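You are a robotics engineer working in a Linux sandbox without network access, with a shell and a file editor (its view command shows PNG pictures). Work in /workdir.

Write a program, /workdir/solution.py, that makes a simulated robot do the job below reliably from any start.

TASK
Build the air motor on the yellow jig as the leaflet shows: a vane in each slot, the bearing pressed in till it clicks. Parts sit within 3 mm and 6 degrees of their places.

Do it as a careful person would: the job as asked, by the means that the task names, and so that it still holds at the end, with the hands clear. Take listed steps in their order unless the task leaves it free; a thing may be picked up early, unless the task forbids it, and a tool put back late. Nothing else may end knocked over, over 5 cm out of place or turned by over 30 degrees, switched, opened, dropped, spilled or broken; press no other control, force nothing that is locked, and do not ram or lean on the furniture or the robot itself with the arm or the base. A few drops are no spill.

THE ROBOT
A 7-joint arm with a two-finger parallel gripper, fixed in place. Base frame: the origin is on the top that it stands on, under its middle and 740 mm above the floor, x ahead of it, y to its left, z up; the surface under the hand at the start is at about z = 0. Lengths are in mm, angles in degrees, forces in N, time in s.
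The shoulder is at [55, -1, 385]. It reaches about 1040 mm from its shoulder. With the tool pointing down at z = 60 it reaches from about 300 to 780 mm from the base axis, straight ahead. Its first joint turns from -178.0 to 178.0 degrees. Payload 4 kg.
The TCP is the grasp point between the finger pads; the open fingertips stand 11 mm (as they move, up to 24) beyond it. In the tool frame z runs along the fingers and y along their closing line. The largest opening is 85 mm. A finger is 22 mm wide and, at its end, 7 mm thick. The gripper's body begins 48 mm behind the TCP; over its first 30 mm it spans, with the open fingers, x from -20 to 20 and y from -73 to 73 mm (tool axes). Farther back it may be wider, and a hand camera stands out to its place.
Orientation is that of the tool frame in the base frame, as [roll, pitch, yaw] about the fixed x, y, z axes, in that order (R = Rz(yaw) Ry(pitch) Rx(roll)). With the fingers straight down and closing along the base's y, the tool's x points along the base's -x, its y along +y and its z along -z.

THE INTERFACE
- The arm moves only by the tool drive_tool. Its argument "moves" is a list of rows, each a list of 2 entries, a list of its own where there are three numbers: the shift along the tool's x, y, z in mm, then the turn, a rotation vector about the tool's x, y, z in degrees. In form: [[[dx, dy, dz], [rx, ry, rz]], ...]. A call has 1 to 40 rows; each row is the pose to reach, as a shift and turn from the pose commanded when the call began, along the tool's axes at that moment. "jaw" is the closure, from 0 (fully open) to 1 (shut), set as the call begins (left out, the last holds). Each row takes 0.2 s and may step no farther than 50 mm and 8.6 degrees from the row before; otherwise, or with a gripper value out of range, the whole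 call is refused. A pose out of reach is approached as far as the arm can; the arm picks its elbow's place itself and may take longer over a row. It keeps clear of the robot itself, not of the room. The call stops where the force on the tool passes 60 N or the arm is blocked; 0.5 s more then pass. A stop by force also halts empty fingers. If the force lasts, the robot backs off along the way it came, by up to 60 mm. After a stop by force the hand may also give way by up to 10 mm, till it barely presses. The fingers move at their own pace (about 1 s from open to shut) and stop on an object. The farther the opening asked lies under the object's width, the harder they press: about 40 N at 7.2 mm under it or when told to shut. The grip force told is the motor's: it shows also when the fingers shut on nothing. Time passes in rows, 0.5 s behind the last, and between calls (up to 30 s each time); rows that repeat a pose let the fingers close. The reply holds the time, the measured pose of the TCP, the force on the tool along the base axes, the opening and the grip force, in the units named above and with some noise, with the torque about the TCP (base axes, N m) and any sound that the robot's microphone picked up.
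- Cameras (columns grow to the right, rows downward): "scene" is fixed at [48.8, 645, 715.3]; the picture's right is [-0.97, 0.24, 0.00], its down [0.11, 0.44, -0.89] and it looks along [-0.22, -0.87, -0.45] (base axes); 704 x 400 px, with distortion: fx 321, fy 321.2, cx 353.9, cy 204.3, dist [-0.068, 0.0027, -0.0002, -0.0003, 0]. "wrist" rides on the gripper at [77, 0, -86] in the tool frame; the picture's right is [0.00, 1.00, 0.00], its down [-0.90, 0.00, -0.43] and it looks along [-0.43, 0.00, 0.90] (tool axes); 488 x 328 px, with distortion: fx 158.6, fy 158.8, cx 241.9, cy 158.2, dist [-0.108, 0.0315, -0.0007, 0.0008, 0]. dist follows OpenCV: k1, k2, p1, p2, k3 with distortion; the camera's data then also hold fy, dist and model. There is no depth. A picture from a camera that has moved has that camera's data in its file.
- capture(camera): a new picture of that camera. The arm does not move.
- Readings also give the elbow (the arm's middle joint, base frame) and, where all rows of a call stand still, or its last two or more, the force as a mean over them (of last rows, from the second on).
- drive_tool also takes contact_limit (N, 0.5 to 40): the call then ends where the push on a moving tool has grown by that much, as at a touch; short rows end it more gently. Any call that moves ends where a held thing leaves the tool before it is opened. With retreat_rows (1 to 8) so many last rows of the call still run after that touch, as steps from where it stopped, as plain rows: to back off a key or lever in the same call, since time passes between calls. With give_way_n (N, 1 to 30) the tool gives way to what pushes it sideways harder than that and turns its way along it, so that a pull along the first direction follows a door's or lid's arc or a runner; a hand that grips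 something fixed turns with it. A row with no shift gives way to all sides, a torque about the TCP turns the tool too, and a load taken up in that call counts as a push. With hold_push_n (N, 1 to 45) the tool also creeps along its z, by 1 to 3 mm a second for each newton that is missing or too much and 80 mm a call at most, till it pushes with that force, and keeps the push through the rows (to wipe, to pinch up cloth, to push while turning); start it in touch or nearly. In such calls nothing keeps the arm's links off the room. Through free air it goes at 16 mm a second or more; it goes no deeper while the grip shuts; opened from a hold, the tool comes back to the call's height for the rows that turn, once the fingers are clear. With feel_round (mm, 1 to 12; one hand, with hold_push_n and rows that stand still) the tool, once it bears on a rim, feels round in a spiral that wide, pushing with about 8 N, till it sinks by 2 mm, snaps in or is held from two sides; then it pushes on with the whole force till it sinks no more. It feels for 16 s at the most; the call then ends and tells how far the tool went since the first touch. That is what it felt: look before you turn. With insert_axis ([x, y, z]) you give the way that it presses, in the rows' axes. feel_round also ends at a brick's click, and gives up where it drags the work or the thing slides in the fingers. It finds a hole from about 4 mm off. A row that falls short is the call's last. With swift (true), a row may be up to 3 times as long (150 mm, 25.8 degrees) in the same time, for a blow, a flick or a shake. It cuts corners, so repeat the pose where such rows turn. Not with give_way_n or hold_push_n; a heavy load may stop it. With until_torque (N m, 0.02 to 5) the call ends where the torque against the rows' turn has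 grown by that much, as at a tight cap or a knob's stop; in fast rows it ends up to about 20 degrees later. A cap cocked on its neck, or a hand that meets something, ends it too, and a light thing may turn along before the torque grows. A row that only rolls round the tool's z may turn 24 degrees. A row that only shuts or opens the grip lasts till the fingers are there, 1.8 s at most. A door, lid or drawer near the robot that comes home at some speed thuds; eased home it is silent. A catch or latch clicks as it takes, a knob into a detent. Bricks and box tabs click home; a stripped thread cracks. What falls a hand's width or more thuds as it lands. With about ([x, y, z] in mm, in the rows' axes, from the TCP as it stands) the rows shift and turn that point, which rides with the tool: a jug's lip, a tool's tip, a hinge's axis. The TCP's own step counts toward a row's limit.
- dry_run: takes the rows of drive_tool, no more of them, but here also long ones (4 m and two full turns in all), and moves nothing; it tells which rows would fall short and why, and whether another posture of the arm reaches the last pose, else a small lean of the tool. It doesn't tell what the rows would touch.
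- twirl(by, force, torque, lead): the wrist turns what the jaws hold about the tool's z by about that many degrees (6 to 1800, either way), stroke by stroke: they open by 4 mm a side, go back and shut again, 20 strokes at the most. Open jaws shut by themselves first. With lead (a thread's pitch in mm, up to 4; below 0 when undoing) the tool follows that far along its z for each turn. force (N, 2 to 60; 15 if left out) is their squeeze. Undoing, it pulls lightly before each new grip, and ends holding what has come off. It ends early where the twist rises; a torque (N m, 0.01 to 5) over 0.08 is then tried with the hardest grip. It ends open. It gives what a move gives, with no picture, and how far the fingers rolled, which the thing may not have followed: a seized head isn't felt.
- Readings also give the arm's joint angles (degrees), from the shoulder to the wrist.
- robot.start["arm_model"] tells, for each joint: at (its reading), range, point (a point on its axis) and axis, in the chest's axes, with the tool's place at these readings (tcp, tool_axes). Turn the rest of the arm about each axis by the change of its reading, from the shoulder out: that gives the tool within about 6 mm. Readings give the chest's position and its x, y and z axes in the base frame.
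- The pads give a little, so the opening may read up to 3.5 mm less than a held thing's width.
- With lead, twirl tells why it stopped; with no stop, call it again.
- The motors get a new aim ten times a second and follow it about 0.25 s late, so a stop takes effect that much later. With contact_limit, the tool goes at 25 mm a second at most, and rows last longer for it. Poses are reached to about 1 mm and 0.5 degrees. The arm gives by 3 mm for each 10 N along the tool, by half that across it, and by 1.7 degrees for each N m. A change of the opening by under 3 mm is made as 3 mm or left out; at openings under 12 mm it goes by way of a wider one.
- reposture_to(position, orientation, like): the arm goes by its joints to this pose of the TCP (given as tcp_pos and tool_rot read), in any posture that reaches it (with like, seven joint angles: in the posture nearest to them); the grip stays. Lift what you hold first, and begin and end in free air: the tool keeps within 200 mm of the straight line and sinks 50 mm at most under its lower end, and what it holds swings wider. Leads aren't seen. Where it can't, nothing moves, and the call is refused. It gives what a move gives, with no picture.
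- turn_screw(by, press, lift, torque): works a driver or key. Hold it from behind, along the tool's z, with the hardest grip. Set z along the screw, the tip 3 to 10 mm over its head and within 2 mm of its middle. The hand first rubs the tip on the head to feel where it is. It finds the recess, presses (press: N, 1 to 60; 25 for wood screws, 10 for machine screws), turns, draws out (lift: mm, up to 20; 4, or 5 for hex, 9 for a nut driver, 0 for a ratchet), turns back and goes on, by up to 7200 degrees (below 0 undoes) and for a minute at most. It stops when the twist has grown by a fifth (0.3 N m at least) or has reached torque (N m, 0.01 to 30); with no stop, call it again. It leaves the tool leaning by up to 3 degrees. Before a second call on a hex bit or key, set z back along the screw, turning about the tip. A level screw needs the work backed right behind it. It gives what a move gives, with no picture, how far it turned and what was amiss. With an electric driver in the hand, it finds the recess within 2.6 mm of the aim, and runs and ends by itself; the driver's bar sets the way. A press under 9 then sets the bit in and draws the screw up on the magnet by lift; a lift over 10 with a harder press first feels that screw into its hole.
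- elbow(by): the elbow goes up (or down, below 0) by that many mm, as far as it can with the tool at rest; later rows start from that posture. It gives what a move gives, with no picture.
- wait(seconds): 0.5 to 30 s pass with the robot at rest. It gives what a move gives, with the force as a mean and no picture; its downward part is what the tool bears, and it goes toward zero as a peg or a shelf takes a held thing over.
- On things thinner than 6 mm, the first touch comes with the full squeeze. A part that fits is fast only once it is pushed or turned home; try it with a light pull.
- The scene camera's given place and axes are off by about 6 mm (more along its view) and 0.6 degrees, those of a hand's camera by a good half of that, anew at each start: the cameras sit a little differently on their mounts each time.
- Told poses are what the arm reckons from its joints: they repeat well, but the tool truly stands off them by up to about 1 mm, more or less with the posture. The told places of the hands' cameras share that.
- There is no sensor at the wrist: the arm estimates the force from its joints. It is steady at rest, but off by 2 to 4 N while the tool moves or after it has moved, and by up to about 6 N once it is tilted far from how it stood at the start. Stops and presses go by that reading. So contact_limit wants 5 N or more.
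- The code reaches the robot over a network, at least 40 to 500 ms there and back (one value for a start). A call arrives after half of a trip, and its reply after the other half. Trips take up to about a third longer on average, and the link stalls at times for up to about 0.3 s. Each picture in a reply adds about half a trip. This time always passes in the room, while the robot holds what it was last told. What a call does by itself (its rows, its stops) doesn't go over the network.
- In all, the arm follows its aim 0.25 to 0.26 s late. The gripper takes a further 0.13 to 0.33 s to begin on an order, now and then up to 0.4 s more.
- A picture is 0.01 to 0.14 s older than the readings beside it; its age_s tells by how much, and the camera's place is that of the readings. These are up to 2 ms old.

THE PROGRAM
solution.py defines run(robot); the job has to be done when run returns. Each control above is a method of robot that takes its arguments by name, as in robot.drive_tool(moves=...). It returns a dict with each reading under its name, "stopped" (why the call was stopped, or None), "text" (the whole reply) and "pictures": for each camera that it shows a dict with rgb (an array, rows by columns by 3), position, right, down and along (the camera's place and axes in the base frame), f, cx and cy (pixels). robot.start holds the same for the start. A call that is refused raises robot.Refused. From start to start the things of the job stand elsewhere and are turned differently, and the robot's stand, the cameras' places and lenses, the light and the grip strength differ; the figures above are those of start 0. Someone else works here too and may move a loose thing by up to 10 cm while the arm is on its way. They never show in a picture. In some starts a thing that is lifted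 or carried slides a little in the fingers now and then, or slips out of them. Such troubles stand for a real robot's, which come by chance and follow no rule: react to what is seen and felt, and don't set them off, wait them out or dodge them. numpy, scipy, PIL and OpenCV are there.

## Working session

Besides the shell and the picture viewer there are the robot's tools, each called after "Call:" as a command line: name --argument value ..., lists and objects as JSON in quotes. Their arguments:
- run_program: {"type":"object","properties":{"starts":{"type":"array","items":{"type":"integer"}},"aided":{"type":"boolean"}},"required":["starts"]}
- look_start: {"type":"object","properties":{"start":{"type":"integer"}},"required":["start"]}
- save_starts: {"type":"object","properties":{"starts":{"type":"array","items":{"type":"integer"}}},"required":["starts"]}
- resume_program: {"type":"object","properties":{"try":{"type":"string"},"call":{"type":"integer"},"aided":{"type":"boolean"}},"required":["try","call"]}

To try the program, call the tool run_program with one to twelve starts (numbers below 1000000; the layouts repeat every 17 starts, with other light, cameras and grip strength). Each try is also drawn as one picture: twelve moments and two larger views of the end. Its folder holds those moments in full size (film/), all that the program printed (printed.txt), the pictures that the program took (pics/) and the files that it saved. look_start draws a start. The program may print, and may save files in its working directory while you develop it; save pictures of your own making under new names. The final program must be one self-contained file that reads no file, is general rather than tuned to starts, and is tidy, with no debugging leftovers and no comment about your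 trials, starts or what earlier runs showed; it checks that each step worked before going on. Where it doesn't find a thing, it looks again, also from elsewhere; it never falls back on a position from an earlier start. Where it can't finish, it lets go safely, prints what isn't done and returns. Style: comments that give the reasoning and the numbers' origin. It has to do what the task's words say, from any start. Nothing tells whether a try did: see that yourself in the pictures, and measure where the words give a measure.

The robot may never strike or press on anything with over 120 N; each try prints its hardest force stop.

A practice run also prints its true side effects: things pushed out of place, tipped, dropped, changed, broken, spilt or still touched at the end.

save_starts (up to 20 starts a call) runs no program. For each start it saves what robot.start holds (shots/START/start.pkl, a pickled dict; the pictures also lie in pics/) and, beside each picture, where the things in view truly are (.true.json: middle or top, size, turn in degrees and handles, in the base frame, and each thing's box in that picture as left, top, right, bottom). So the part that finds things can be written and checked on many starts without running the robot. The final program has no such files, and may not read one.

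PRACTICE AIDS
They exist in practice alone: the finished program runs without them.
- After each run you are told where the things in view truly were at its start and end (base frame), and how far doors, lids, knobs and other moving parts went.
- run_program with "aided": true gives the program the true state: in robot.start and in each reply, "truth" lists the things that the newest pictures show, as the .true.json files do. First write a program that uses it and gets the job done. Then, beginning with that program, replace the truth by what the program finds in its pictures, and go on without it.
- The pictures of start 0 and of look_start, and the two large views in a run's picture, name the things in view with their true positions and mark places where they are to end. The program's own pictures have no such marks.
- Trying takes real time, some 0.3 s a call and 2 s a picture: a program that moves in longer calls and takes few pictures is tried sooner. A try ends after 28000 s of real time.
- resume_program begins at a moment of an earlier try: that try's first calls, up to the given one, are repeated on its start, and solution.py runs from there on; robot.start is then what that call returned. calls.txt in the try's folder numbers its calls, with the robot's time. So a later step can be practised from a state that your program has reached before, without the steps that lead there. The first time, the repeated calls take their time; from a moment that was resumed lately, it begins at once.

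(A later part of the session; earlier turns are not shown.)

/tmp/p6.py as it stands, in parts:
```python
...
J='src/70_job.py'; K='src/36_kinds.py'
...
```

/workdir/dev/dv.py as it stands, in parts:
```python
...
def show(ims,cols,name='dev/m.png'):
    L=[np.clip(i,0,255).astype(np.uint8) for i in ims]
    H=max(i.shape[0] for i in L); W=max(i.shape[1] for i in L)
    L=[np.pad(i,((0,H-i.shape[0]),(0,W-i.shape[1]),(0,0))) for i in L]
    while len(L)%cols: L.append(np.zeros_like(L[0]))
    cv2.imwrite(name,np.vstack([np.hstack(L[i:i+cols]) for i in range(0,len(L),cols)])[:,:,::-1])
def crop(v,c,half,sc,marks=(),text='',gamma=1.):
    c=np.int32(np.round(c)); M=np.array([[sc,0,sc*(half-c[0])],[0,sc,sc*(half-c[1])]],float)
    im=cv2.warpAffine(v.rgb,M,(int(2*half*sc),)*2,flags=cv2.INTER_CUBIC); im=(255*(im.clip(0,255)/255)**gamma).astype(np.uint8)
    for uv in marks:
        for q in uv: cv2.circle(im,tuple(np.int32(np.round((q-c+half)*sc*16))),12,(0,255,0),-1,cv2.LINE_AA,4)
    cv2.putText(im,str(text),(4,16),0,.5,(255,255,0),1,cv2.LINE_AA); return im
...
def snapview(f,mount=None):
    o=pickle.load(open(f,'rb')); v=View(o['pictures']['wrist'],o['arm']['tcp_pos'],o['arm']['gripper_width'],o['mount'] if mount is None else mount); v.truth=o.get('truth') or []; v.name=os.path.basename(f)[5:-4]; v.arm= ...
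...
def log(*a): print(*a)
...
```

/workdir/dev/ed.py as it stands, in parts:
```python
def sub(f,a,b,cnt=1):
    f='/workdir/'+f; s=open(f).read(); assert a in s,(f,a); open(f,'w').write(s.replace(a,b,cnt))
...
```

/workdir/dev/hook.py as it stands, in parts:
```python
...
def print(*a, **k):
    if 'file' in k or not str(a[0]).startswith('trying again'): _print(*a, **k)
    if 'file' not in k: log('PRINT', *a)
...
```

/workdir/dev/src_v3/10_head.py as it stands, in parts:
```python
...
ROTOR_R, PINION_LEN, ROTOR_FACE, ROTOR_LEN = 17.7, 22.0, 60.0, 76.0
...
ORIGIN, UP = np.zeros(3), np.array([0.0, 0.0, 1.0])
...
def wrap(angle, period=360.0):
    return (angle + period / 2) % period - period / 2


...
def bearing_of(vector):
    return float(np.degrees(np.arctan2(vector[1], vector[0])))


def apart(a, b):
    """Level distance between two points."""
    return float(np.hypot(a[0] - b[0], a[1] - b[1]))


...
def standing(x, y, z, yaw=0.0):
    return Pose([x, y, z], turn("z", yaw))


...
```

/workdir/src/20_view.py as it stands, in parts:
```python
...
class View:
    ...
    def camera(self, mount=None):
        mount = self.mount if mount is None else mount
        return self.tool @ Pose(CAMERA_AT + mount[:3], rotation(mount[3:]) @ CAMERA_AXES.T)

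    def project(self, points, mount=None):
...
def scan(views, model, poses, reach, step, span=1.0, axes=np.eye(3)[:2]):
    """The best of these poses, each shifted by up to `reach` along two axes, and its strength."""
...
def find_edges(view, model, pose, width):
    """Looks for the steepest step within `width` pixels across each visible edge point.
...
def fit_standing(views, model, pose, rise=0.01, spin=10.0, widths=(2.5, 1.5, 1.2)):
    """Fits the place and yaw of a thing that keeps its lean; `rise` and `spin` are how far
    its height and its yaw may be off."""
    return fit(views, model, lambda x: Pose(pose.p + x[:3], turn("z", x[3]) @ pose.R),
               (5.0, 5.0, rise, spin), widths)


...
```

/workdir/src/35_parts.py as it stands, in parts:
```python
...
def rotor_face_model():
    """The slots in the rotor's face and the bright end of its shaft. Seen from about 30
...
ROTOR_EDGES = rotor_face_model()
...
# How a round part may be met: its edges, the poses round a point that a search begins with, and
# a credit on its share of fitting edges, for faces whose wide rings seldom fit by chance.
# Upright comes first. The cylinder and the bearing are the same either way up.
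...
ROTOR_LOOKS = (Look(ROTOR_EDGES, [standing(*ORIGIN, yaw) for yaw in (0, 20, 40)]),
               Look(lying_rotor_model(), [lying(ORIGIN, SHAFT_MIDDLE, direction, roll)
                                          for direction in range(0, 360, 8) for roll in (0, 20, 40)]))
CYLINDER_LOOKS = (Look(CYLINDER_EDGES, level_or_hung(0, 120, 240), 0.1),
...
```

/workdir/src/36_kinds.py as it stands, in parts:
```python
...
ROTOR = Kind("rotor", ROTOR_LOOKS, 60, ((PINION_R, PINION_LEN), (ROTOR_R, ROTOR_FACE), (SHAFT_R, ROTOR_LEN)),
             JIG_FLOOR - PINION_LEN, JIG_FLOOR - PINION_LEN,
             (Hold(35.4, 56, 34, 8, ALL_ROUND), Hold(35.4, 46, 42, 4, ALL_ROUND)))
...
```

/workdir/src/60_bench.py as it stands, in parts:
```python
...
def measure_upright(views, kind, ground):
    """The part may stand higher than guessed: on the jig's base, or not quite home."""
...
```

```bash
cd /workdir && grep -m4 "measure rotor" runs/*_start19/log.txt | cut -c1-240; ls runs/039_start0/snap_01[89]* runs/039_start0/snap_02*; cat > dev/t47.py <<'E'
exec(open('dev/dv.py').read())
d='runs/039_start0'
F=sorted(glob.glob(d+'/snap_01[89]*')+glob.glob(d+'/snap_02[0-7]*'))
ims=[]
pose=standing(590.8,-326,0,52.6)
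for f in F:
    v=snapview(f); c=v.project(pose(ROTOR_FACE*UP))
    e=v.camera().p-pose(ROTOR_FACE*UP)
    t='%s el%.0f az%.0f'%(v.name[:3],np.degrees(np.arcsin(e[2]/np.linalg.norm(e))),bearing_of(e))
    ims.append(crop(v,c,35,5,text=t)); 
    print(t, fit_standing([v],ROTOR_EDGES,pose)[1])
show(ims,5)
E
python3 dev/t47.py
```

```text
runs/028_start19/log.txt:[18] measure rotor [ 244.5 -237.5   46. ] 46.9 share 0.19  | true-est [90.5 84.5  0. ] yaw 11 tilt 0 [0.19]
runs/028_start19/log.txt:[20] measure rotor [ 251.4 -194.8   17.7] 26.6 share 0.24 tilt 90 roll 49 | true-est [83.6 41.8 28.3] yaw -29 tilt 0 [0.24]
runs/028_start19/log.txt:[22] measure rotor [ 334.6 -195.3   17.7] -134.2 share 0.40 tilt 90 roll 89 | true-est [ 0.4 42.3 28.3] yaw 12 tilt 0 [0.4]
runs/028_start19/log.txt:[24] measure rotor [ 290.1 -204.4   46. ] 52.3 share 0.19  | true-est [44.9 51.4 -0. ] yaw 6 tilt 0 [0.19]
runs/030_start19/log.txt:[18] measure rotor [ 250.5 -206.9   31.2] 98.3 share 0.35 tilt 90 roll 10 | true-est [84.5 53.9 14.8] yaw 20 tilt 0 [0.23, 0.18, 0.21, 0.15, 0.08, 0.35, 0.12]
runs/030_start19/log.txt:[20] measure rotor [ 334.5 -153.9   46. ] -0.8 share 0.83  | true-est [0.5 0.9 0. ] yaw -1 tilt 0 [0.5, 0.83, 0.83]
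runs/030_start19/log.txt:[23] measure rotor [ 380.9 -183.8   57.3] 14.8 share 0.88  | true-est [ 1.1 -0.2  0.7] yaw -1 tilt 0 [0.88, 0.88, 0.5]
runs/039_start0/snap_018_views_of-measure.pkl
runs/039_start0/snap_019_views_of-measure.pkl
runs/039_start0/snap_020_views_of-measure.pkl
runs/039_start0/snap_021_views_of-measure.pkl
runs/039_start0/snap_022_views_of-measure.pkl
runs/039_start0/snap_023_views_of-measure.pkl
runs/039_start0/snap_024_views_of-measure.pkl
runs/039_start0/snap_025_views_of-measure.pkl
runs/039_start0/snap_026_views_of-measure.pkl
runs/039_start0/snap_027_views_of-measure.pkl
runs/039_start0/snap_028_look_at_hold-take.pkl
runs/039_start0/snap_029_views_of-measure.pkl
018 el63 az-31 0.8
019 el63 az-121 0.5230769230769231
020 el63 az-31 0.7538461538461538
021 el63 az-120 0.6153846153846154
022 el63 az59 0.676923076923077
023 el63 az-150 0.5625
024 el28 az102 0.0
025 el30 az124 0.0
026 el52 az-128 0.78125
027 el51 az-156 0.625
```

View /workdir/dev/m.png

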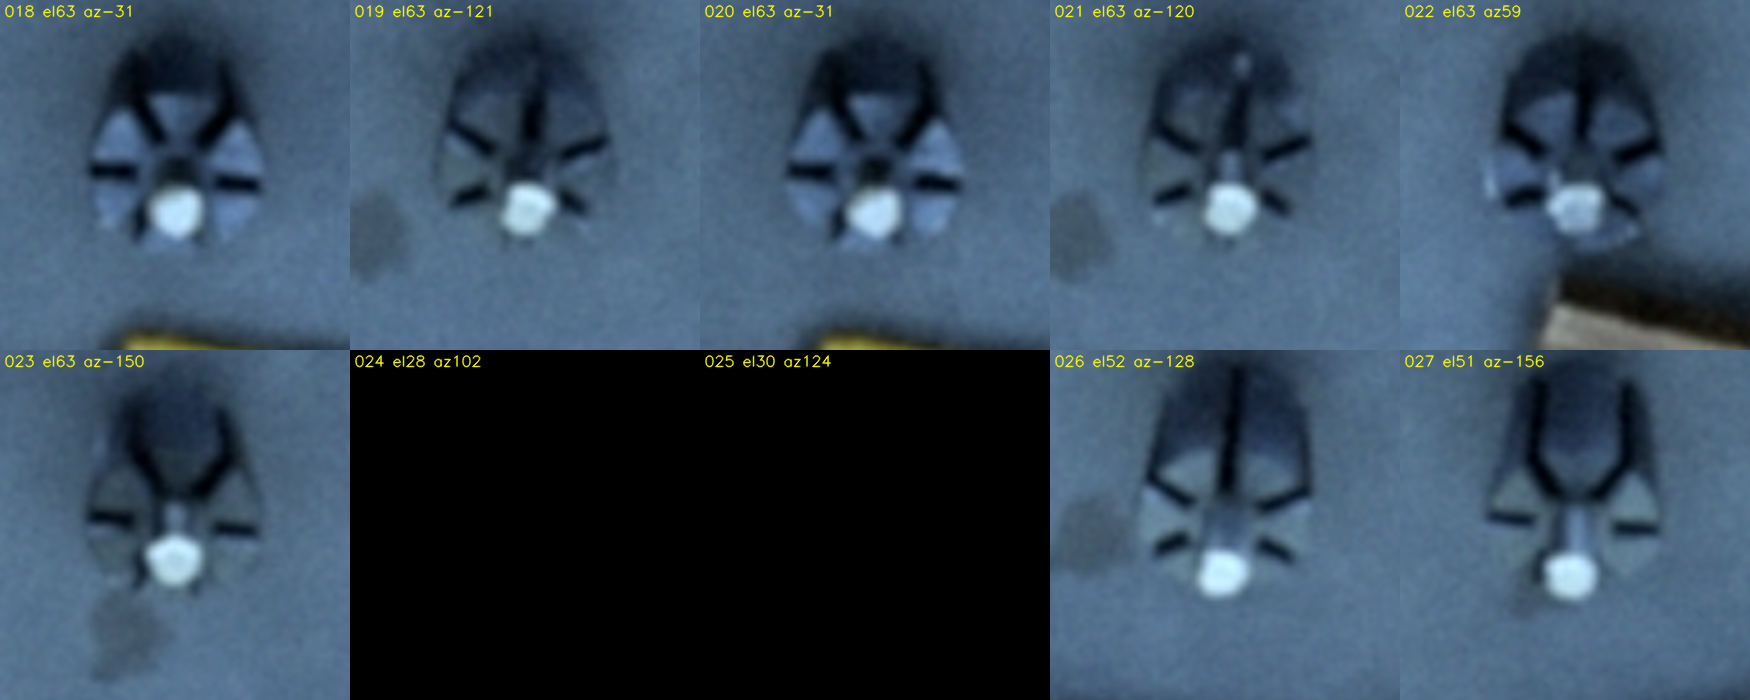

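```bash
cd /workdir && cat > dev/t48.py <<'E'
exec(open('dev/dv.py').read())
d='runs/039_start0'
F=sorted(glob.glob(d+'/snap_01[89]*')+glob.glob(d+'/snap_02[0-367]*'))
pose=standing(590.8,-326,0,52.6)
V=[snapview(f) for f in F]
for ch in ('cool','grey','b'):
    M=[ROTOR_EDGES[0]._replace(channel=ch),ROTOR_EDGES[1]]
    print(ch,[round(fit_standing([v],M,pose)[1],2) for v in V], 'pair %.2f'%fit_standing(V[:2],M,pose)[1], 'four %.2f'%fit_standing(V[2:6],M,pose)[1], 'four, rise %.2f'%fit_standing(V[2:6],M,pose,rise=4)[1], fit_standing(V[2:6],M,pose,rise=4)[0].p)
p,_=fit_standing(V[2:6],ROTOR_EDGES,pose)
for v in V[2:6]:
    for e in ROTOR_EDGES:
        pts,pix,nor,tried=find_edges(v,[e],p,1.2)
        m=((v.project(p(pts))-pix)*nor).sum(1)
        print(v.name[:3],tried,len(m),'mean %.2f sd %.2f'%(m.mean(),m.std()), (abs(m)<.7).sum())
    q,_=fit_standing([v],ROTOR_EDGES,pose); print('   own',q.p-p.p)
E
python3 dev/t48.py; grep '] jig' runs/0[23]*_start0/log.txt
```

```text
cool [0.8, 0.52, 0.75, 0.62, 0.68, 0.56, 0.78, 0.62] pair 0.58 four 0.55 four, rise 0.59 [ 590.43869187 -326.14386501   -1.05258567]
grey [0.85, 0.8, 0.83, 0.89, 0.85, 0.77, 0.91, 0.89] pair 0.82 four 0.80 four, rise 0.81 [ 590.51675348 -326.0926026    -0.0303219 ]
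b [0.83, 0.83, 0.85, 0.89, 0.85, 0.78, 0.91, 0.89] pair 0.81 four 0.81 four, rise 0.81 [ 590.48560756 -326.09900758   -0.10347105]
020 51 38 mean -0.10 sd 0.40 37
020 14 9 mean 0.18 sd 0.33 9
   own [0.38073981 0.36576938 0.00179314]
021 51 24 mean 0.17 sd 0.48 20
021 14 9 mean -0.00 sd 0.36 8
   own [-1.0508673  -0.32316611  0.00177605]
022 51 36 mean 0.01 sd 0.36 36
022 14 7 mean 0.31 sd 0.21 7
   own [0.50953537 0.23019061 0.001727  ]
023 51 21 mean 0.11 sd 0.44 18
023 14 9 mean -0.09 sd 0.33 9
   own [-1.10084569 -0.60273281  0.00180428]
runs/021_start0/log.txt:[9] jig [ 452.5 -254.4    0. ] 134.9 mount [-4.7 -1.6  8.3  0.  -0.2 -0.2] share 0.91
runs/027_start0/log.txt:[9] jig [ 452.4 -254.4    0. ] 135.0 mount [-4.8 -1.4  8.2  0.1 -0.1 -0.2] share 0.90
runs/032_start0/log.txt:[9] jig [ 452.6 -254.4    0. ] 135.0 mount [-4.9 -1.3  8.2  0.1 -0.1 -0.3] share 0.91
runs/035_start0/log.txt:[9] jig [ 452.6 -254.4    0. ] 135.0 mount [-5.  -1.6  8.1  0.  -0.1 -0.3] share 0.90
runs/036_start0/log.txt:[9] jig [ 452.4 -254.4    0. ] 135.0 mount [-4.9 -1.4  8.   0.1 -0.1 -0.2] share 0.93
runs/038_start0/log.txt:[9] jig [ 452.5 -254.4    0. ] 134.9 mount [-4.9 -1.2  8.1  0.1 -0.1 -0.2] share 0.93
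runs/039_start0/log.txt:[9] jig [ 452.5 -254.4    0. ] 135.0 mount [-5.1 -1.   8.1  0.2 -0.1 -0.2] share 0.90
```

```bash
cd /workdir && ls runs/03[4-7]_start*/snap*look_into* | wc -l; ls -d runs/03[3-7]_*; grep -h '] motor' runs/035_start0/log.txt | cut -c1-200 | head -5; cat > dev/t49.py <<'E'
exec(open('dev/dv.py').read())
CH=('cool','b','grey','mix')
_c=channels_of
def channels_of(c):
    d=_c(c); d['mix']=1.5*d['b']-0.5*d['r']; return d
rows_=[]
for d in sorted(glob.glob('runs/03[3-7]_start*')):
    F=sorted(glob.glob(d+'/snap_*look_into*'))
    if not F: continue
    m=re.search(r'jig \[([^\]]*)\] (\S+)',[l for l in open(d+'/log.txt') if '] jig ' in l][0]); J=np.array(list(map(float,m[1].split())))
    out={c:[] for c in CH}
    for k in range(0,len(F)-1,2):
        V=[snapview(f) for f in F[k:k+2]]
        T=[t for v in V for t in v.truth if t['name']=='slotted rotor']
        if not T: continue
        y=T[0]['yaw']; pose=standing(J[0],J[1],20,y)
        for ch in CH:
            M=[ROTOR_EDGES[0]._replace(channel=ch),ROTOR_EDGES[1]]
            poses=[standing(*pose.p,y+1+dd) for dd in range(-30,30,4)]
            p,s=fit_standing(V,M,scan(V,M,poses,1.5,.75)[0])
            out[ch].append((s,abs(wrap(p.yaw-y,60)),apart(p.p,J)))
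    if out['b']: print(d[5:],len(out['b']),'  '.join('%s min %.2f yaw %.1f d %.1f'%(c,np.min(out[c],0)[0],np.max(out[c],0)[1],np.max(out[c],0)[2]) for c in CH),flush=True)
E
timeout 550 python3 dev/t49.py
```

```text
150
runs/033_start17
runs/034_start17
runs/035_start0
runs/035_start10
runs/035_start11
runs/035_start12
runs/035_start13
runs/035_start14
runs/035_start16
runs/035_start17
runs/035_start2
runs/035_start5
runs/035_start7
runs/035_start8
runs/036_start0
runs/036_start10
runs/036_start12
runs/036_start13
runs/036_start2
runs/036_start5
runs/036_start7
runs/036_start8
runs/037_start13
036_start0 7 cool min 0.78 yaw 0.7 d 0.5  b min 0.61 yaw 3.0 d 0.8  grey min 0.49 yaw 7.1 d 1.9  mix min 0.67 yaw 1.7 d 0.7
036_start10 10 cool min 0.74 yaw 1.2 d 0.6  b min 0.46 yaw 12.1 d 1.4  grey min 0.49 yaw 12.4 d 1.4  mix min 0.58 yaw 1.1 d 1.0
036_start12 9 cool min 0.76 yaw 0.7 d 0.5  b min 0.48 yaw 4.5 d 0.6  grey min 0.45 yaw 11.0 d 0.9  mix min 0.56 yaw 1.4 d 0.5
036_start13 7 cool min 0.80 yaw 1.6 d 0.6  b min 0.54 yaw 8.4 d 0.9  grey min 0.50 yaw 12.6 d 1.2  mix min 0.53 yaw 4.8 d 0.8
036_start2 8 cool min 0.70 yaw 0.9 d 0.7  b min 0.55 yaw 4.5 d 0.7  grey min 0.50 yaw 11.3 d 1.1  mix min 0.57 yaw 3.8 d 0.7
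036_start5 7 cool min 0.75 yaw 0.7 d 0.9  b min 0.48 yaw 4.0 d 1.0  grey min 0.46 yaw 9.6 d 1.7  mix min 0.58 yaw 3.1 d 1.0
036_start7 8 cool min 0.83 yaw 0.5 d 0.7  b min 0.52 yaw 4.8 d 0.9  grey min 0.47 yaw 9.7 d 1.6  mix min 0.59 yaw 2.0 d 0.8
036_start8 10 cool min 0.83 yaw 0.9 d 0.6  b min 0.52 yaw 4.6 d 1.1  grey min 0.47 yaw 11.6 d 1.6  mix min 0.55 yaw 3.7 d 0.7Traceback (most recent call last):
  File "/workdir/dev/t49.py", line 10, in <module>
    m=re.search(r'jig \[([^\]]*)\] (\S+)',[l for l in open(d+'/log.txt') if '] jig ' in l][0]); J=np.array(list(map(float,m[1].split())))
                                          ~~~~~~~~~~~~~~~~~~~~~~~~~~~~~~~~~~~~~~~~~~~~~~~~^^^
IndexError: list index out of range
```

```bash
cd /workdir && cat > dev/t50.py <<'E'
exec(open('dev/dv.py').read())
import copy
CH=('cool','b','grey')
seen=set()
for d in sorted(glob.glob('runs/0[23]*_start*'),reverse=True):
    s=d.split('start')[1]
    F=sorted(glob.glob(d+'/snap_*views_of-measure*'))
    if s in seen or len(F)<8: continue
    seen.add(s)
    L=[l for l in open(d+'/log.txt') if '] measure ' in l][:6]
    txt=[]
    for l in L:
        n=int(l[1:l.index(']')]); ff=[f for f in F if n-1<=int(f.split('snap_')[1][:3])<=n]
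        if len(ff)<2: continue
        V=[snapview(f) for f in ff]
        p=np.array(list(map(float,re.search(r'\[([-\d. ]+)\]',l[l.index('measure'):])[1].split())))
        T=[t for v in V for t in v.truth if t['name']=='slotted rotor']
        true=T and apart(np.array(T[0]['centre'],float),p)<5 and 'rotor' in l and 'tilt 9' not in l
        if 'rack' in l: continue
        g=np.array([p[0],p[1],T[0]['centre'][2]-38 if true else 0.])
        r=[]
        for ch in CH:
            K=copy.copy(ROTOR); K.looks=(ROTOR_LOOKS[0]._replace(edges=[ROTOR_EDGES[0]._replace(channel=ch),ROTOR_EDGES[1]]),)
            q,sh=max(measure_upright(V,K,g),key=lambda f:f[1]); r.append('%.2f'%sh+('/%.1f'%apart(q.p,np.array(T[0]['centre'],float)) if true else ''))
        txt.append(('T ' if true else 'f ')+' '.join(r))
    print(d[5:],' | '.join(txt),flush=True)
E
timeout 570 python3 dev/t50.py
```

```text
039_start8 T 0.85/0.7 0.89/0.6 0.89/0.6 | f 0.23 0.29 0.33 | f 0.29 0.31 0.36 | f 0.21 0.22 0.25 | f 0.24 0.29 0.34 | f 0.31 0.27 0.29
039_start7 T 0.81/0.9 0.75/0.9 0.75/0.9 | f 0.18 0.19 0.26 | f 0.21 0.23 0.27 | f 0.25 0.22 0.20 | f 0.25 0.25 0.21 | f 0.20 0.24 0.27
039_start5 T 0.77/1.0 0.70/1.0 0.69/1.0 | f 0.20 0.28 0.31 | f 0.25 0.34 0.35 | f 0.13 0.18 0.19 | f 0.27 0.33 0.36 | f 0.21 0.26 0.29
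039_start2 T 0.84/0.7 0.84/0.6 0.82/0.6 | f 0.20 0.23 0.24 | f 0.24 0.31 0.34 | f 0.19 0.31 0.28 | f 0.18 0.27 0.30 | f 0.14 0.25 0.22
039_start13 T 0.88/0.6 0.89/0.6 0.88/0.5 | f 0.24 0.36 0.31 | f 0.24 0.30 0.29 | f 0.11 0.21 0.21 | f 0.21 0.21 0.20 | f 0.19 0.28 0.29
039_start12 T 0.85/1.3 0.83/1.3 0.84/1.3 | f 0.21 0.23 0.22 | f 0.23 0.25 0.24 | f 0.13 0.18 0.17 | f 0.16 0.17 0.20 | T 0.88/1.1 0.79/1.0 0.78/1.0
039_start10 T 0.85/0.3 0.84/0.4 0.84/0.4 | f 0.22 0.28 0.33 | f 0.27 0.35 0.36 | f 0.22 0.26 0.33 | f 0.18 0.25 0.24 | T 0.84/0.2 0.76/0.3 0.74/0.4
039_start0 T 0.54/0.5 0.81/0.4 0.82/0.4 | T 0.53/0.8 0.78/0.4 0.78/0.4 | f 0.20 0.23 0.22 | T 0.57/1.7 0.90/0.4 0.89/0.3 | f 0.24 0.32 0.35 | f 0.29 0.35 0.33
032_start3 T 0.86/1.0 0.85/1.0 0.84/1.0 | T 0.81/0.4 0.76/0.4 0.76/0.4 | f 0.20 0.20 0.17 | f 0.51 0.52 0.50
032_start17 T 0.83/1.7 0.79/1.7 0.78/1.7 | T 0.92/2.3 0.82/2.3 0.81/2.3 | f 0.19 0.27 0.30 | f 0.52 0.52 0.50
032_start15 T 0.88/0.4 0.88/0.5 0.87/0.5 | T 0.80/0.1 0.79/0.2 0.79/0.2 | f 0.14 0.17 0.17 | f 0.53 0.56 0.51
032_start1 T 0.78/1.2 0.82/1.1 0.80/1.1 | T 0.88/0.4 0.83/0.4 0.82/0.4 | f 0.21 0.22 0.19 | f 0.45 0.51 0.49
030_start9 f 0.25 0.28 0.30 | f 0.18 0.23 0.24 | T 0.82/1.0 0.76/0.7 0.74/0.7 | f 0.19 0.22 0.21 | f 0.48 0.46 0.45
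030_start6 T 0.78/0.3 0.77/0.4 0.78/0.4 | T 0.88/0.8 0.84/0.8 0.82/0.8 | f 0.20 0.20 0.21 | f 0.49 0.52 0.52
030_start4 T 0.82/0.6 0.82/0.6 0.81/0.6 | T 0.84/0.5 0.77/0.5 0.75/0.5 | f 0.16 0.22 0.22 | f 0.40 0.42 0.42
030_start19 f 0.23 0.23 0.23 | T 0.83/1.0 0.81/1.0 0.80/1.0 | T 0.88/1.1 0.84/1.1 0.81/1.1 | f 0.24 0.26 0.24 | f 0.47 0.47 0.48
028_start18 T 0.88/0.4 0.88/0.4 0.87/0.4 | T 0.89/0.7 0.84/0.6 0.81/0.6 | f 0.25 0.25 0.21 | f 0.50 0.47 0.47
027_start16 T 0.87/0.7 0.85/0.7 0.85/0.7 | f 0.19 0.24 0.24 | f 0.22 0.29 0.34 | f 0.10 0.12 0.16
027_start11 T 0.89/1.0 0.87/1.0 0.87/1.0 | f 0.21 0.22 0.23 | f 0.14 0.16 0.17 | f 0.07 0.10 0.10
023_start14 T 0.84/0.9 0.82/0.9 0.81/0.8 | T 0.91/0.8 0.84/0.7 0.84/0.7 | f 0.20 0.22 0.25 | f 0.54 0.51 0.50
```

```bash
cd /workdir && sed -n 1,50p src/35_parts.py; grep -n "ROTOR_EDGES" src/*.py; grep -A30 'DROP at cyl' runs/039_start13/log.txt | cut -c1-200
```

```text
# ---------------------------------------------------------------- the parts' looks

def slot_sides():
    """For both walls of each of the rotor's six slots: its way out and the way to that wall."""
    return [(out, s * np.cross(UP, out)) for out in towards(np.arange(0.0, 360.0, 60.0))
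            for s in (-1, 1)]


def rotor_face_model():
    """The slots in the rotor's face and the bright end of its shaft. Seen from about 30
    degrees off its axis, machined faces are bright and slots and bores are dark.
    In the cool channel a slot is still dark when it has its orange vane."""
    def past_shaft(points, across, eye):
        seen = np.full(len(points), eye[2] > ROTOR_LEN)
        for z in np.linspace(ROTOR_FACE, ROTOR_LEN, 5):
            sight = points + (eye - points) * (z - ROTOR_FACE) / (eye[2] - ROTOR_FACE)
            seen &= np.hypot(sight[:, 0], sight[:, 1]) > SHAFT_R + 1.0
        return seen

    walls = []
    for out, side in slot_sides():
        start = side * SLOT_WIDTH / 2 + ROTOR_FACE * UP
        walls.append(line(start + 9.0 * out, start + 16.0 * out, side, 5, "cool", 1, past_shaft))
    return [joined(walls), ring(SHAFT_R - 0.7, ROTOR_LEN, "grey", -1)]


def in_front(points, across, eye):
    """The part's round side is within 60 degrees of facing the camera here."""
    sight, out = (eye - points)[:, :2], points[:, :2]
    return (sight * out).sum(1) > 0.5 * np.linalg.norm(out, axis=1) * np.linalg.norm(sight, axis=1)


def lying_rotor_model():
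    """The slots along the rotor's side, the ends of its body and its bright shaft."""
    lips = []
    for out, side in slot_sides():
        start = side * SLOT_WIDTH / 2 + out * (ROTOR_R - 0.3)
        lips.append(line(start + (PINION_LEN + 3) * UP, start + (ROTOR_FACE - 3) * UP, side,
                         8, "grey", 1, in_front))
    return [joined(lips), flank(SHAFT_R, ROTOR_FACE + 4, ROTOR_LEN - 1, "grey", -1),
            ring(ROTOR_R, PINION_LEN, "grey", 0, in_front), ring(ROTOR_R, ROTOR_FACE, "grey", 0, in_front),
            ring(SHAFT_R - 0.3, ROTOR_LEN, "grey", 0, facing), flank(PINION_R, 1.0, 12.0, "grey", 0)]


def lying_cylinder_model():
    """Its outline and the six dark ports on its thin side, which is on top when it has rolled to rest."""
    ports = []
    for angle in (62.0, 90.0, 118.0):
src/35_parts.py:75:ROTOR_EDGES = rotor_face_model()
src/35_parts.py:96:ROTOR_LOOKS = (Look(ROTOR_EDGES, [standing(*ORIGIN, yaw) for yaw in (0, 20, 40)]),
src/70_job.py:258:        seen, share = fit_standing(views, ROTOR_EDGES, scan(views, ROTOR_EDGES, poses, 1.5, 0.75)[0])
[42] DROP at cyl-20
[42] PRINT trying again: dropped
[44] measure cylinder [ 504.3 -153.8   68.4] -141.9 share 0.40   [0.22, 0.25, 0.27, 0.4, 0.31, 0.39, 0.33]
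[46] measure cylinder [ 497.8 -160.   124. ] -44.3 share 0.53 tilt 90 roll 33  [0.41, 0.39, 0.31, 0.45, 0.42, 0.53, 0.43]
[49]   elbow [9.2, 56.5, 22.1, 80.1, 11.2, 73.6, -136.8] [-0.3  0.1  0.6]
[50] measure cylinder [ 485.8 -144.9   86.2] 66.9 share 0.44 tilt 90 roll 26  [0.34, 0.35, 0.3, 0.1, 0.3, 0.44, 0.31]
[51]   elbow [-25.1, 25.9, 11.7, 131.6, 166.9, -23.5, -166.1] [-0.3  0.1  0.3]
[51]   unwind [-34.4, 16.6, -0.5, 90.7, 0.2, 72.8, 0.0] [0.2 0.5 0.4]
[52] measure cylinder [ 319. -173.   38.] -68.4 share 0.10   [0.0, 0.01, 0.0, 0.1, 0.02, 0.02, -0.08]
[60] survey {'cylinder': [0.65, 0.55], 'end plate': [0.85, 0.5], 'bearing': [0.49, 0.22], 'vane': [0.23, 0.21], 'rack': [0.58, 0.28], 'block': [0.83, 0.43]}
[62] measure cylinder [ 480.6 -144.5   64. ] -123.0 share 0.54 tilt 90 roll 26  [0.37, 0.34, 0.33, 0.54, 0.36, 0.45, 0.4]
[66] measure cylinder [ 496.6 -153.2   46.1] 45.1 share 0.38 tilt 90 roll 25  [0.3, 0.3, 0.27, 0.38, 0.29, 0.38, 0.36]
[68] measure cylinder [ 463.2 -127.7   20.2] -42.2 share 0.52 tilt 90 roll 7  [0.26, 0.2, 0.22, 0.4, 0.28, 0.52, 0.47]
[72] measure cylinder [ 456.5 -122.7   22.3] -44.1 share 0.44 tilt 90 roll 37  [0.18, 0.21, 0.2, 0.41, 0.3, 0.44, 0.37]
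[74] measure cylinder [797.2 -88.9  44.8] -62.5 share 0.35 tilt 73 roll 51  [0.12, 0.12, 0.12, 0.1, 0.26, 0.33, 0.35]
[76] measure cylinder [ 485.8 -161.9   63. ] -5.8 share 0.38 tilt 90 roll 4  [0.28, 0.24, 0.24, 0.35, 0.35, 0.38, 0.37]
[78] measure cylinder [ 491.1 -147.4   85.2] -0.5 share 0.45   [0.35, 0.34, 0.32, 0.45, 0.41, 0.41, 0.3]
[81]   elbow [4.9, 55.6, 13.9, 80.0, 17.4, 74.7, -142.0] [ 0.2 -0.6  0.7]
[82] measure cylinder [ 496.6 -153.9   93.1] -12.8 share 0.46 tilt 90 roll 80  [0.33, 0.32, 0.3, 0.1, 0.32, 0.46, 0.25]
[82]   unwind [-18.1, 16.4, -0.3, 91.1, 0.1, 72.3, 0.1] [-0.1 -0.  -0.4]
[91] survey {'cylinder': [0.63, 0.56], 'end plate': [0.86, 0.49], 'bearing': [0.47, 0.27], 'vane': [0.24, 0.21], 'rack': [0.65, 0.32], 'block': [0.74, 0.45]}
[93] measure cylinder [ 476.3 -135.3   64.4] -138.1 share 0.52 tilt 90 roll 11  [0.35, 0.31, 0.31, 0.52, 0.39, 0.47, 0.42]
[97] measure cylinder [ 490.  -145.2   19. ] -18.8 share 0.43   [0.31, 0.29, 0.27, 0.43, 0.29, 0.36, 0.3]
[99] measure cylinder [ -51.1 -171.6   47.9] 65.5 share 0.23 tilt 90 roll 29  [0.1, 0.12, 0.12, 0.19, 0.12, 0.23, 0.15]
[101] measure cylinder [  88.7 -342.6   40.8] 4.3 share 0.18   [0.06, 0.05, 0.05, 0.18, 0.1, 0.12, 0.07]
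[103] measure cylinder [ 504.  -152.8   66.8] -88.7 share 0.40   [0.23, 0.25, 0.25, 0.4, 0.34, 0.4, 0.38]
[105] measure cylinder [ 508.8 -160.1   96.7] 45.2 share 0.46 tilt 90 roll 68  [0.37, 0.35, 0.33, 0.42, 0.29, 0.46, 0.35]
[108]   elbow [1.7, 55.3, 8.0, 79.7, 21.5, 76.0, -145.5] [0.1 0.3 0.4]
[109] measure cylinder [ 493.3 -159.8  103.1] -47.2 share 0.42 tilt 90 roll 10  [0.31, 0.32, 0.28, 0.34, 0.28, 0.42, 0.32]
[109] PRINT Stopped: can't find the cylinder. Not done: cylinder, vanes, end plate, bearing, pressing the bearing in.
```

View /workdir/runs/039_start13/film.png

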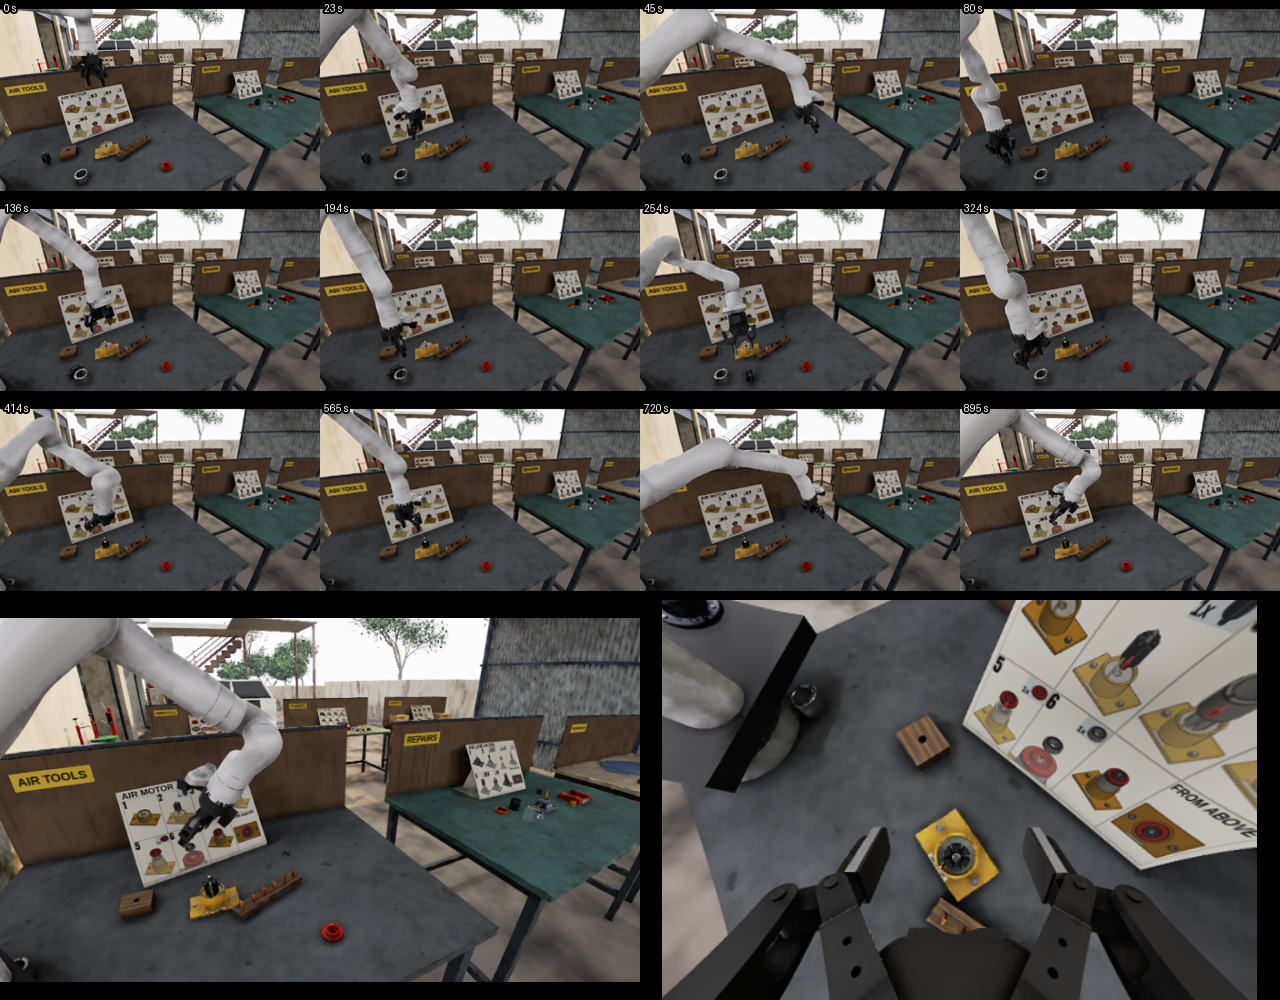

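```bash
cd /workdir && cp -r src dev/src_v4 && python3 - <<'E'
exec(open('dev/ed.py').read())
f='src/35_parts.py'
sub(f,'''def rotor_face_model():
    """The slots in the rotor's face and the bright end of its shaft. Seen from about 30
    degrees off its axis, machined faces are bright and slots and bores are dark.
    In the cool channel a slot is still dark when it has its orange vane."""''','''def rotor_face_model(channel):
    """The slots in the rotor's face and the bright end of its shaft. Seen from about 30
    degrees off its axis, machined faces are bright and slots and bores are dark."""''')
sub(f,'side, 5, "cool", 1, past_shaft','side, 5, channel, 1, past_shaft')
sub(f,'ROTOR_EDGES = rotor_face_model()\n','''ROTOR_EDGES = rotor_face_model("b")
FILLED_ROTOR_EDGES = rotor_face_model("cool")   # fainter, but a slot stays dark with its orange vane in
''')
sub('src/70_job.py','fit_standing(views, ROTOR_EDGES, scan(views, ROTOR_EDGES, poses, 1.5, 0.75)[0])','fit_standing(views, FILLED_ROTOR_EDGES, scan(views, FILLED_ROTOR_EDGES, poses, 1.5, 0.75)[0])')
sub(f,'''for direction in range(0, 360, 8) for roll in (0, 20, 40)]))''','''for direction in range(0, 360, 8) for roll in (0, 20, 40)], 0.05))''')
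sub(f,'''# a credit on its share of fitting edges, for faces whose wide rings seldom fit by chance.''','''# a credit on its share of fitting edges, for long lines and wide rings, which seldom fit by chance.''')
E
dev/mk.sh; cat src/40_arm.py src/50_setup.py
```

```text
built


# ---------------------------------------------------------------- the arm

SHOULDER = np.array([60.0, 0.0, 385.0])     # from the arm model, as are the lengths below
WRIST = np.array([0.0, 0.0, -310.0])        # in the tool frame
SAFE_Z = 140.0      # only the leaflet is higher, even with a part fallen on the motor


def twist_of(pose):
    """About the angle of the last joint: 0 with the camera looking at the robot."""
    return wrap(heading_and_tilt(pose)[0] - bearing_of(pose.p - SHOULDER) - 180.0)


def strain(pose):
    """How awkward a pose is for the arm; infinite if it is out of reach. The wrist gets from
    243 to 735 from the shoulder, and the last joint to 175 degrees; the margins leave the elbow
    some play. Leaning by over 56 degrees, the forearm would come down among the things."""
    stretch, twist = np.linalg.norm(pose(WRIST) - SHOULDER), twist_of(pose)
    if not 265.0 < stretch < 718.0 or abs(twist) > 145.0 or pose.R[2, 2] > -0.55:
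        return np.inf
    return (twist / 80.0) ** 2 + max(stretch - 680.0, 300.0 - stretch, 0.0) / 15.0


def within_reach(pose):
    return np.isfinite(strain(pose))


def drawn_in(pose):
    """The pose, moved towards or away from the robot if the wrist is too far or too near."""
    wrist = pose(WRIST) - SHOULDER
    level = np.sqrt(max(np.clip(np.linalg.norm(wrist), 260.0, 724.0) ** 2 - wrist[2] ** 2, 0.0))
    return pose.shifted((level - np.hypot(*wrist[:2])) * towards(bearing_of(wrist)))


def viewpoint(point, distance, twist, tilt, ahead=0.0):
    """The tool's pose that has a point at this distance from the camera, `ahead` degrees
    past the picture's middle towards the fingers."""
    heading = bearing_of(point - SHOULDER) + 180.0 + twist
    axes = hand((0, 0, 0), heading, tilt).R
    ray = turn("y", -ahead) @ CAMERA_AXES[2]
    return Pose(point - axes @ (CAMERA_AT + distance * ray), axes)


def rows(start, goal, step, spin=None, bend=0.0):
    """Poses from start to goal, along an arc round the robot so as not to cut close to it.
    `spin` picks the way round for the heading, and `bend` swerves to one side.
    If the turning takes longer than the way, it gets a head start."""
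    if spin is None:
        spin = wrap(heading_and_tilt(goal)[0] - heading_and_tilt(start)[0])
    lean = rotation_vector(start.R.T @ turn("z", -spin) @ goal.R)
    swing = wrap(bearing_of(goal.p - SHOULDER) - bearing_of(start.p - SHOULDER))
    first, last = start.p - SHOULDER, turn("z", -swing) @ (goal.p - SHOULDER)
    way = np.linalg.norm([*(last - first), np.pi * bend,
                          np.radians(swing) * max(np.hypot(*first[:2]), np.hypot(*last[:2]))])
    moving = int(way / step - 1e-6) + 1
    count = max(moving, int((abs(spin) + np.linalg.norm(lean)) / 8.0) + 1)
    swerve, poses = bend * towards(bearing_of(goal.p - start.p) + 90.0), []
    for left in range(count - 1, -1, -1):
        gone, turned = max(1.0 - left / moving, 0.0), 1.0 - left / count
        poses.append(Pose(
            SHOULDER + turn("z", gone * swing) @ (first + gone * (last - first)) + np.sin(np.pi * gone) * swerve,
            turn("z", turned * spin) @ start.R @ rotation(turned * lean)))
    return poses


class Arm:
    """Moves the robot by poses in the base frame and keeps its latest readings."""

    def __init__(self, robot):
        self.robot = robot
        self.mount = np.zeros(6)
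        self.load = np.zeros((0, 3))    # the corners of what is held, in the tool frame
        self.note(robot.start)
        self.aim = self.pose            # the commanded pose, which rows count from

    def note(self, reply):
        self.reply = reply
        self.opening = reply["gripper_width"]
        self.pose = Pose(reply["tcp_pos"],
                         Rotation.from_euler("xyz", reply["tool_rot"], degrees=True).as_matrix())

    def order(self, control, **arguments):
        try:
            self.note(control(**arguments))
        except self.robot.Refused as refusal:
            raise Trouble("the robot refused: %s" % refusal) from None

    def drive(self, poses, **options):
        """Runs rows through these poses. Tells whether it came to the last one."""
        # 20 rows turn by less than a half turn, so their rotation vectors don't wrap.
        # The short call comes first, so that the pause between calls isn't near the goal.
        for end in range(len(poses) % 20 or 20, len(poses) + 1, 20):
            part = poses[max(end - 20, 0):end]
            steps = [self.aim.inverse() @ pose for pose in part]
            self.order(self.robot.drive_tool, **options,
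                       moves=[[step.p.tolist(), rotation_vector(step.R).tolist()] for step in steps])
            if self.reply["stopped"] or differ(self.pose, part[-1], 5.0, 3.0):
                if 'changed by as much' not in (self.reply["stopped"] or ''): log('  short:', (part[-1].inverse() @ self.pose).p, (self.reply["stopped"] or '')[:90], self.reply['joint angles'], self.reply.get('heard', ''))  # dev
                self.aim = self.pose
                return False
            self.aim = part[-1]
        return True

    def move(self, goal, step=20.0, **options):
        """Goes to a pose nearby; a last still row lets the arm come to rest."""
        return self.drive(rows(self.aim, goal, step) + [goal], **options)

    def raised(self, pose, floor=SAFE_Z):
        """The pose, lifted if need be till the hand and its load are above the floor,
        which is a height or a list of solids."""
        points = pose(np.vstack([hand_points(0.0, round(self.opening)), self.load]))
        rise = floor - points[:, 2].min() if np.isscalar(floor) else rise_over(points, floor)
        return pose.shifted(max(rise, 0.0) * UP)

    def across(self, goal, floor, step, bend=0.0):
        """The poses that lead up and across to over a goal, with the last joint kept off its stops."""
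        start, last_joint = self.aim, self.reply["joint angles"][6]
        spin = (twist_of(goal) - last_joint - wrap(twist_of(start) - last_joint)
                + wrap(bearing_of(goal.p - SHOULDER) - bearing_of(start.p - SHOULDER)))
        return [drawn_in(self.raised(pose, floor)) for pose in [start] + rows(start, goal, step, spin, bend)]

    def follow(self, way_of, floor, step, **options):
        """Goes through the poses that way_of() gives, from a good posture."""
        self.keep_posture(floor)
        for _ in range(2):
            way = [self.aim] + way_of()
            if self.drive([row for a, b in zip(way, way[1:] + way[-1:]) for row in rows(a, b, step)], **options):
                return
            if self.reply["stopped"]:
                raise Trouble(self.reply["stopped"])
            self.unwind()       # a joint has run into its stop
        raise Trouble("the arm can't reach that place")

    def travel(self, goal, floor=SAFE_Z, **options):
        """Goes up, across and down to a pose."""
        self.follow(lambda: self.across(goal, floor, 30.0) + [goal], floor, 35.0, **options)

    def carry(self, goal, solids):
        """Brings the load over a goal. It goes slowly, and by the lowest way round and over
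        the solids, so that a part that slips out neither tumbles nor rolls far."""
        def lowest_way():
            low = goal.at_height(min(goal.p[2], self.aim.p[2]))
            ways = [self.across(low, solids, 16.0, bend) for bend in (0, 40, -40, 80, -80, 120, -120)]
            return min(ways, key=lambda way: sum(pose.p[2] - low.p[2] + 500.0 * (not within_reach(pose))
                                                 for pose in way))
        self.follow(lowest_way, solids, 21.0)

    def keep_posture(self, floor):
        """The arm picks its own posture, and that drifts: the elbow sinks to one side, and
        a strong lean of the hand can flip the wrist over."""
        sideways = np.cross(UP, towards(bearing_of(self.pose(WRIST) - SHOULDER)))
        if abs((self.reply["elbow"] - SHOULDER) @ sideways) > 170.0:
            self.move(self.raised(self.aim, floor))
            self.order(self.robot.elbow, by=400.0)
            log('  elbow', self.reply['joint angles'], self.pose.p - self.aim.p)  # dev
        if abs(self.reply["joint angles"][4]) > 125.0:
            self.unwind()

    def unwind(self):
        """Takes the plain posture. The tool may sink by 50 and stray by 200 on the way,
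        so this is done well above the leaflet, whose top is at 270."""
        self.move(drawn_in(self.raised(self.aim, 340.0)))
        outward = bearing_of(self.aim.p - SHOULDER)
        plain = hand(SHOULDER + 420.0 * towards(outward), outward + 180.0)
        self.order(self.robot.reposture_to, position=plain.p.tolist(), like=[outward, 20, 0, 100, 0, 60, 0],
                   orientation=Rotation.from_matrix(plain.R).as_euler("xyz", degrees=True).tolist())
        self.aim = self.pose if self.reply["stopped"] else plain
        log('  unwind', self.reply['joint angles'], self.pose.p - self.aim.p)  # dev

    def lower(self, goal, limit=7.0):
        """Goes over a pose and down to it, but stops at a touch. Tells how far above it the tool is."""
        over = goal.at_height(self.aim.p[2])
        self.drive(rows(self.aim, over, 5.0) + [over] + rows(over, goal, 5.0) + [goal], contact_limit=limit)
        return self.pose.p[2] - goal.p[2]

    def lift(self, by):
        return self.move(self.aim.shifted(by * UP))

    def feel_round(self, radius, push):
        """Lets the hand search for a hole under what it holds, and push it in."""
        self.drive([self.aim] * 2, hold_push_n=push, feel_round=radius,
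                   insert_axis=(-self.aim.R[2]).tolist())
        log('  felt:', [l for l in self.reply['text'].split('\n') if 'since' in l or 'feel' in l or 'felt' in l][:1])  # dev
        self.aim = self.pose

    def wipe(self, way, push):
        """Moves level by `way`, bearing down all along."""
        self.move(self.aim.shifted(way), 5.0, hold_push_n=push, insert_axis=(-self.aim.R[2]).tolist())
        self.aim = self.pose

    def jaws(self, opening):
        self.drive([self.aim], jaw=closure(opening))

    def look(self):
        picture = self.robot.capture(camera="wrist")["pictures"]["wrist"]
        return View(picture, self.pose.p, self.opening, self.mount)


def closure(opening):
    return float(np.clip(1 - opening / JAW_SPAN, 0, 1))


# ---------------------------------------------------------------- getting one's bearings

def search_jig(arm):
    """The jig's rough pose: from the first picture, else from a sweep round the robot.
    The sweep keeps the starting height and stays near the robot, where there is room."""
    def views():
        yield View(arm.robot.start["pictures"]["wrist"], arm.pose.p, arm.opening, arm.mount)
        azimuth, height = bearing_of(arm.pose.p - SHOULDER), max(arm.pose.p[2], 300.0)
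        side = -np.sign(azimuth) or 1.0
        for swing in (25, 0, 50, -25, 75, -50, 100, 125):
            outward = azimuth + side * swing
            twist = np.copysign(90.0, arm.reply["joint angles"][6])  # the picture's width lies outward
            arm.travel(hand(SHOULDER + 400.0 * towards(outward), outward + 180.0 + twist).at_height(height))
            yield arm.look()

    for view in views():
        jig, strength = spot_jig(view)
        if strength > 6.0:      # the jig scores about 8, other yellow things under 4
            return jig
    raise Trouble("the yellow jig is not to be seen")


def measure_jig(arm, rough):
    """Calibrates the camera on the jig and gives the jig's pose. Looks from all round, near
    and far, straight and aslant, keep the mount's shift and its turn apart."""
    side = np.copysign(1.0, arm.reply["joint angles"][6])
    views = []
    for twist, distance, tilt, ahead in ((135, 270, 0, -15), (135, 205, 20, 0), (90, 205, 0, -25),
                                         (45, 205, 0, 5), (0, 210, -15, -5), (-45, 260, 0, -30),
                                         (-90, 205, 20, 0), (-135, 205, 0, 5)):
        pose = arm.raised(viewpoint(rough([0, 0, 30]), distance, side * twist, tilt, ahead), PIN_TOP + 14.0)
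        if within_reach(pose):
            # The way to the first of them may lead over the leaflet, so it keeps its height.
            arm.travel(pose, SAFE_Z if views else max(arm.aim.p[2] - 30.0, SAFE_Z))
            views.append(arm.look())
    if len(views) < 4:
        raise Trouble("the arm can't look at the jig from enough sides")
    jig, arm.mount, share = calibrate(views, rough)
    log('jig', jig.p, round(jig.yaw, 1), 'mount', arm.mount, 'share %.2f' % share)  # dev
    if share < 0.6:
        raise Trouble("the pictures of the jig don't agree")
    return label_to_front(views, jig)


def look_down_on(arm, point, distance):
    """A picture from about straight above a point, or from the nearest place within reach."""
    outward = towards(bearing_of(point - SHOULDER))
    for shift in sorted(range(-300, 301, 30), key=abs):
        for tilt, ahead in ((15, -10), (25, 0), (0, -20), (-10, -25)):
            pose = viewpoint(point + shift * outward, distance, 0.0, tilt, ahead)
            if within_reach(pose) and apart(pose.p, SHOULDER) > 260.0:
                arm.travel(pose)
                return arm.look()
    raise Trouble("the arm can't look at the bench")
```

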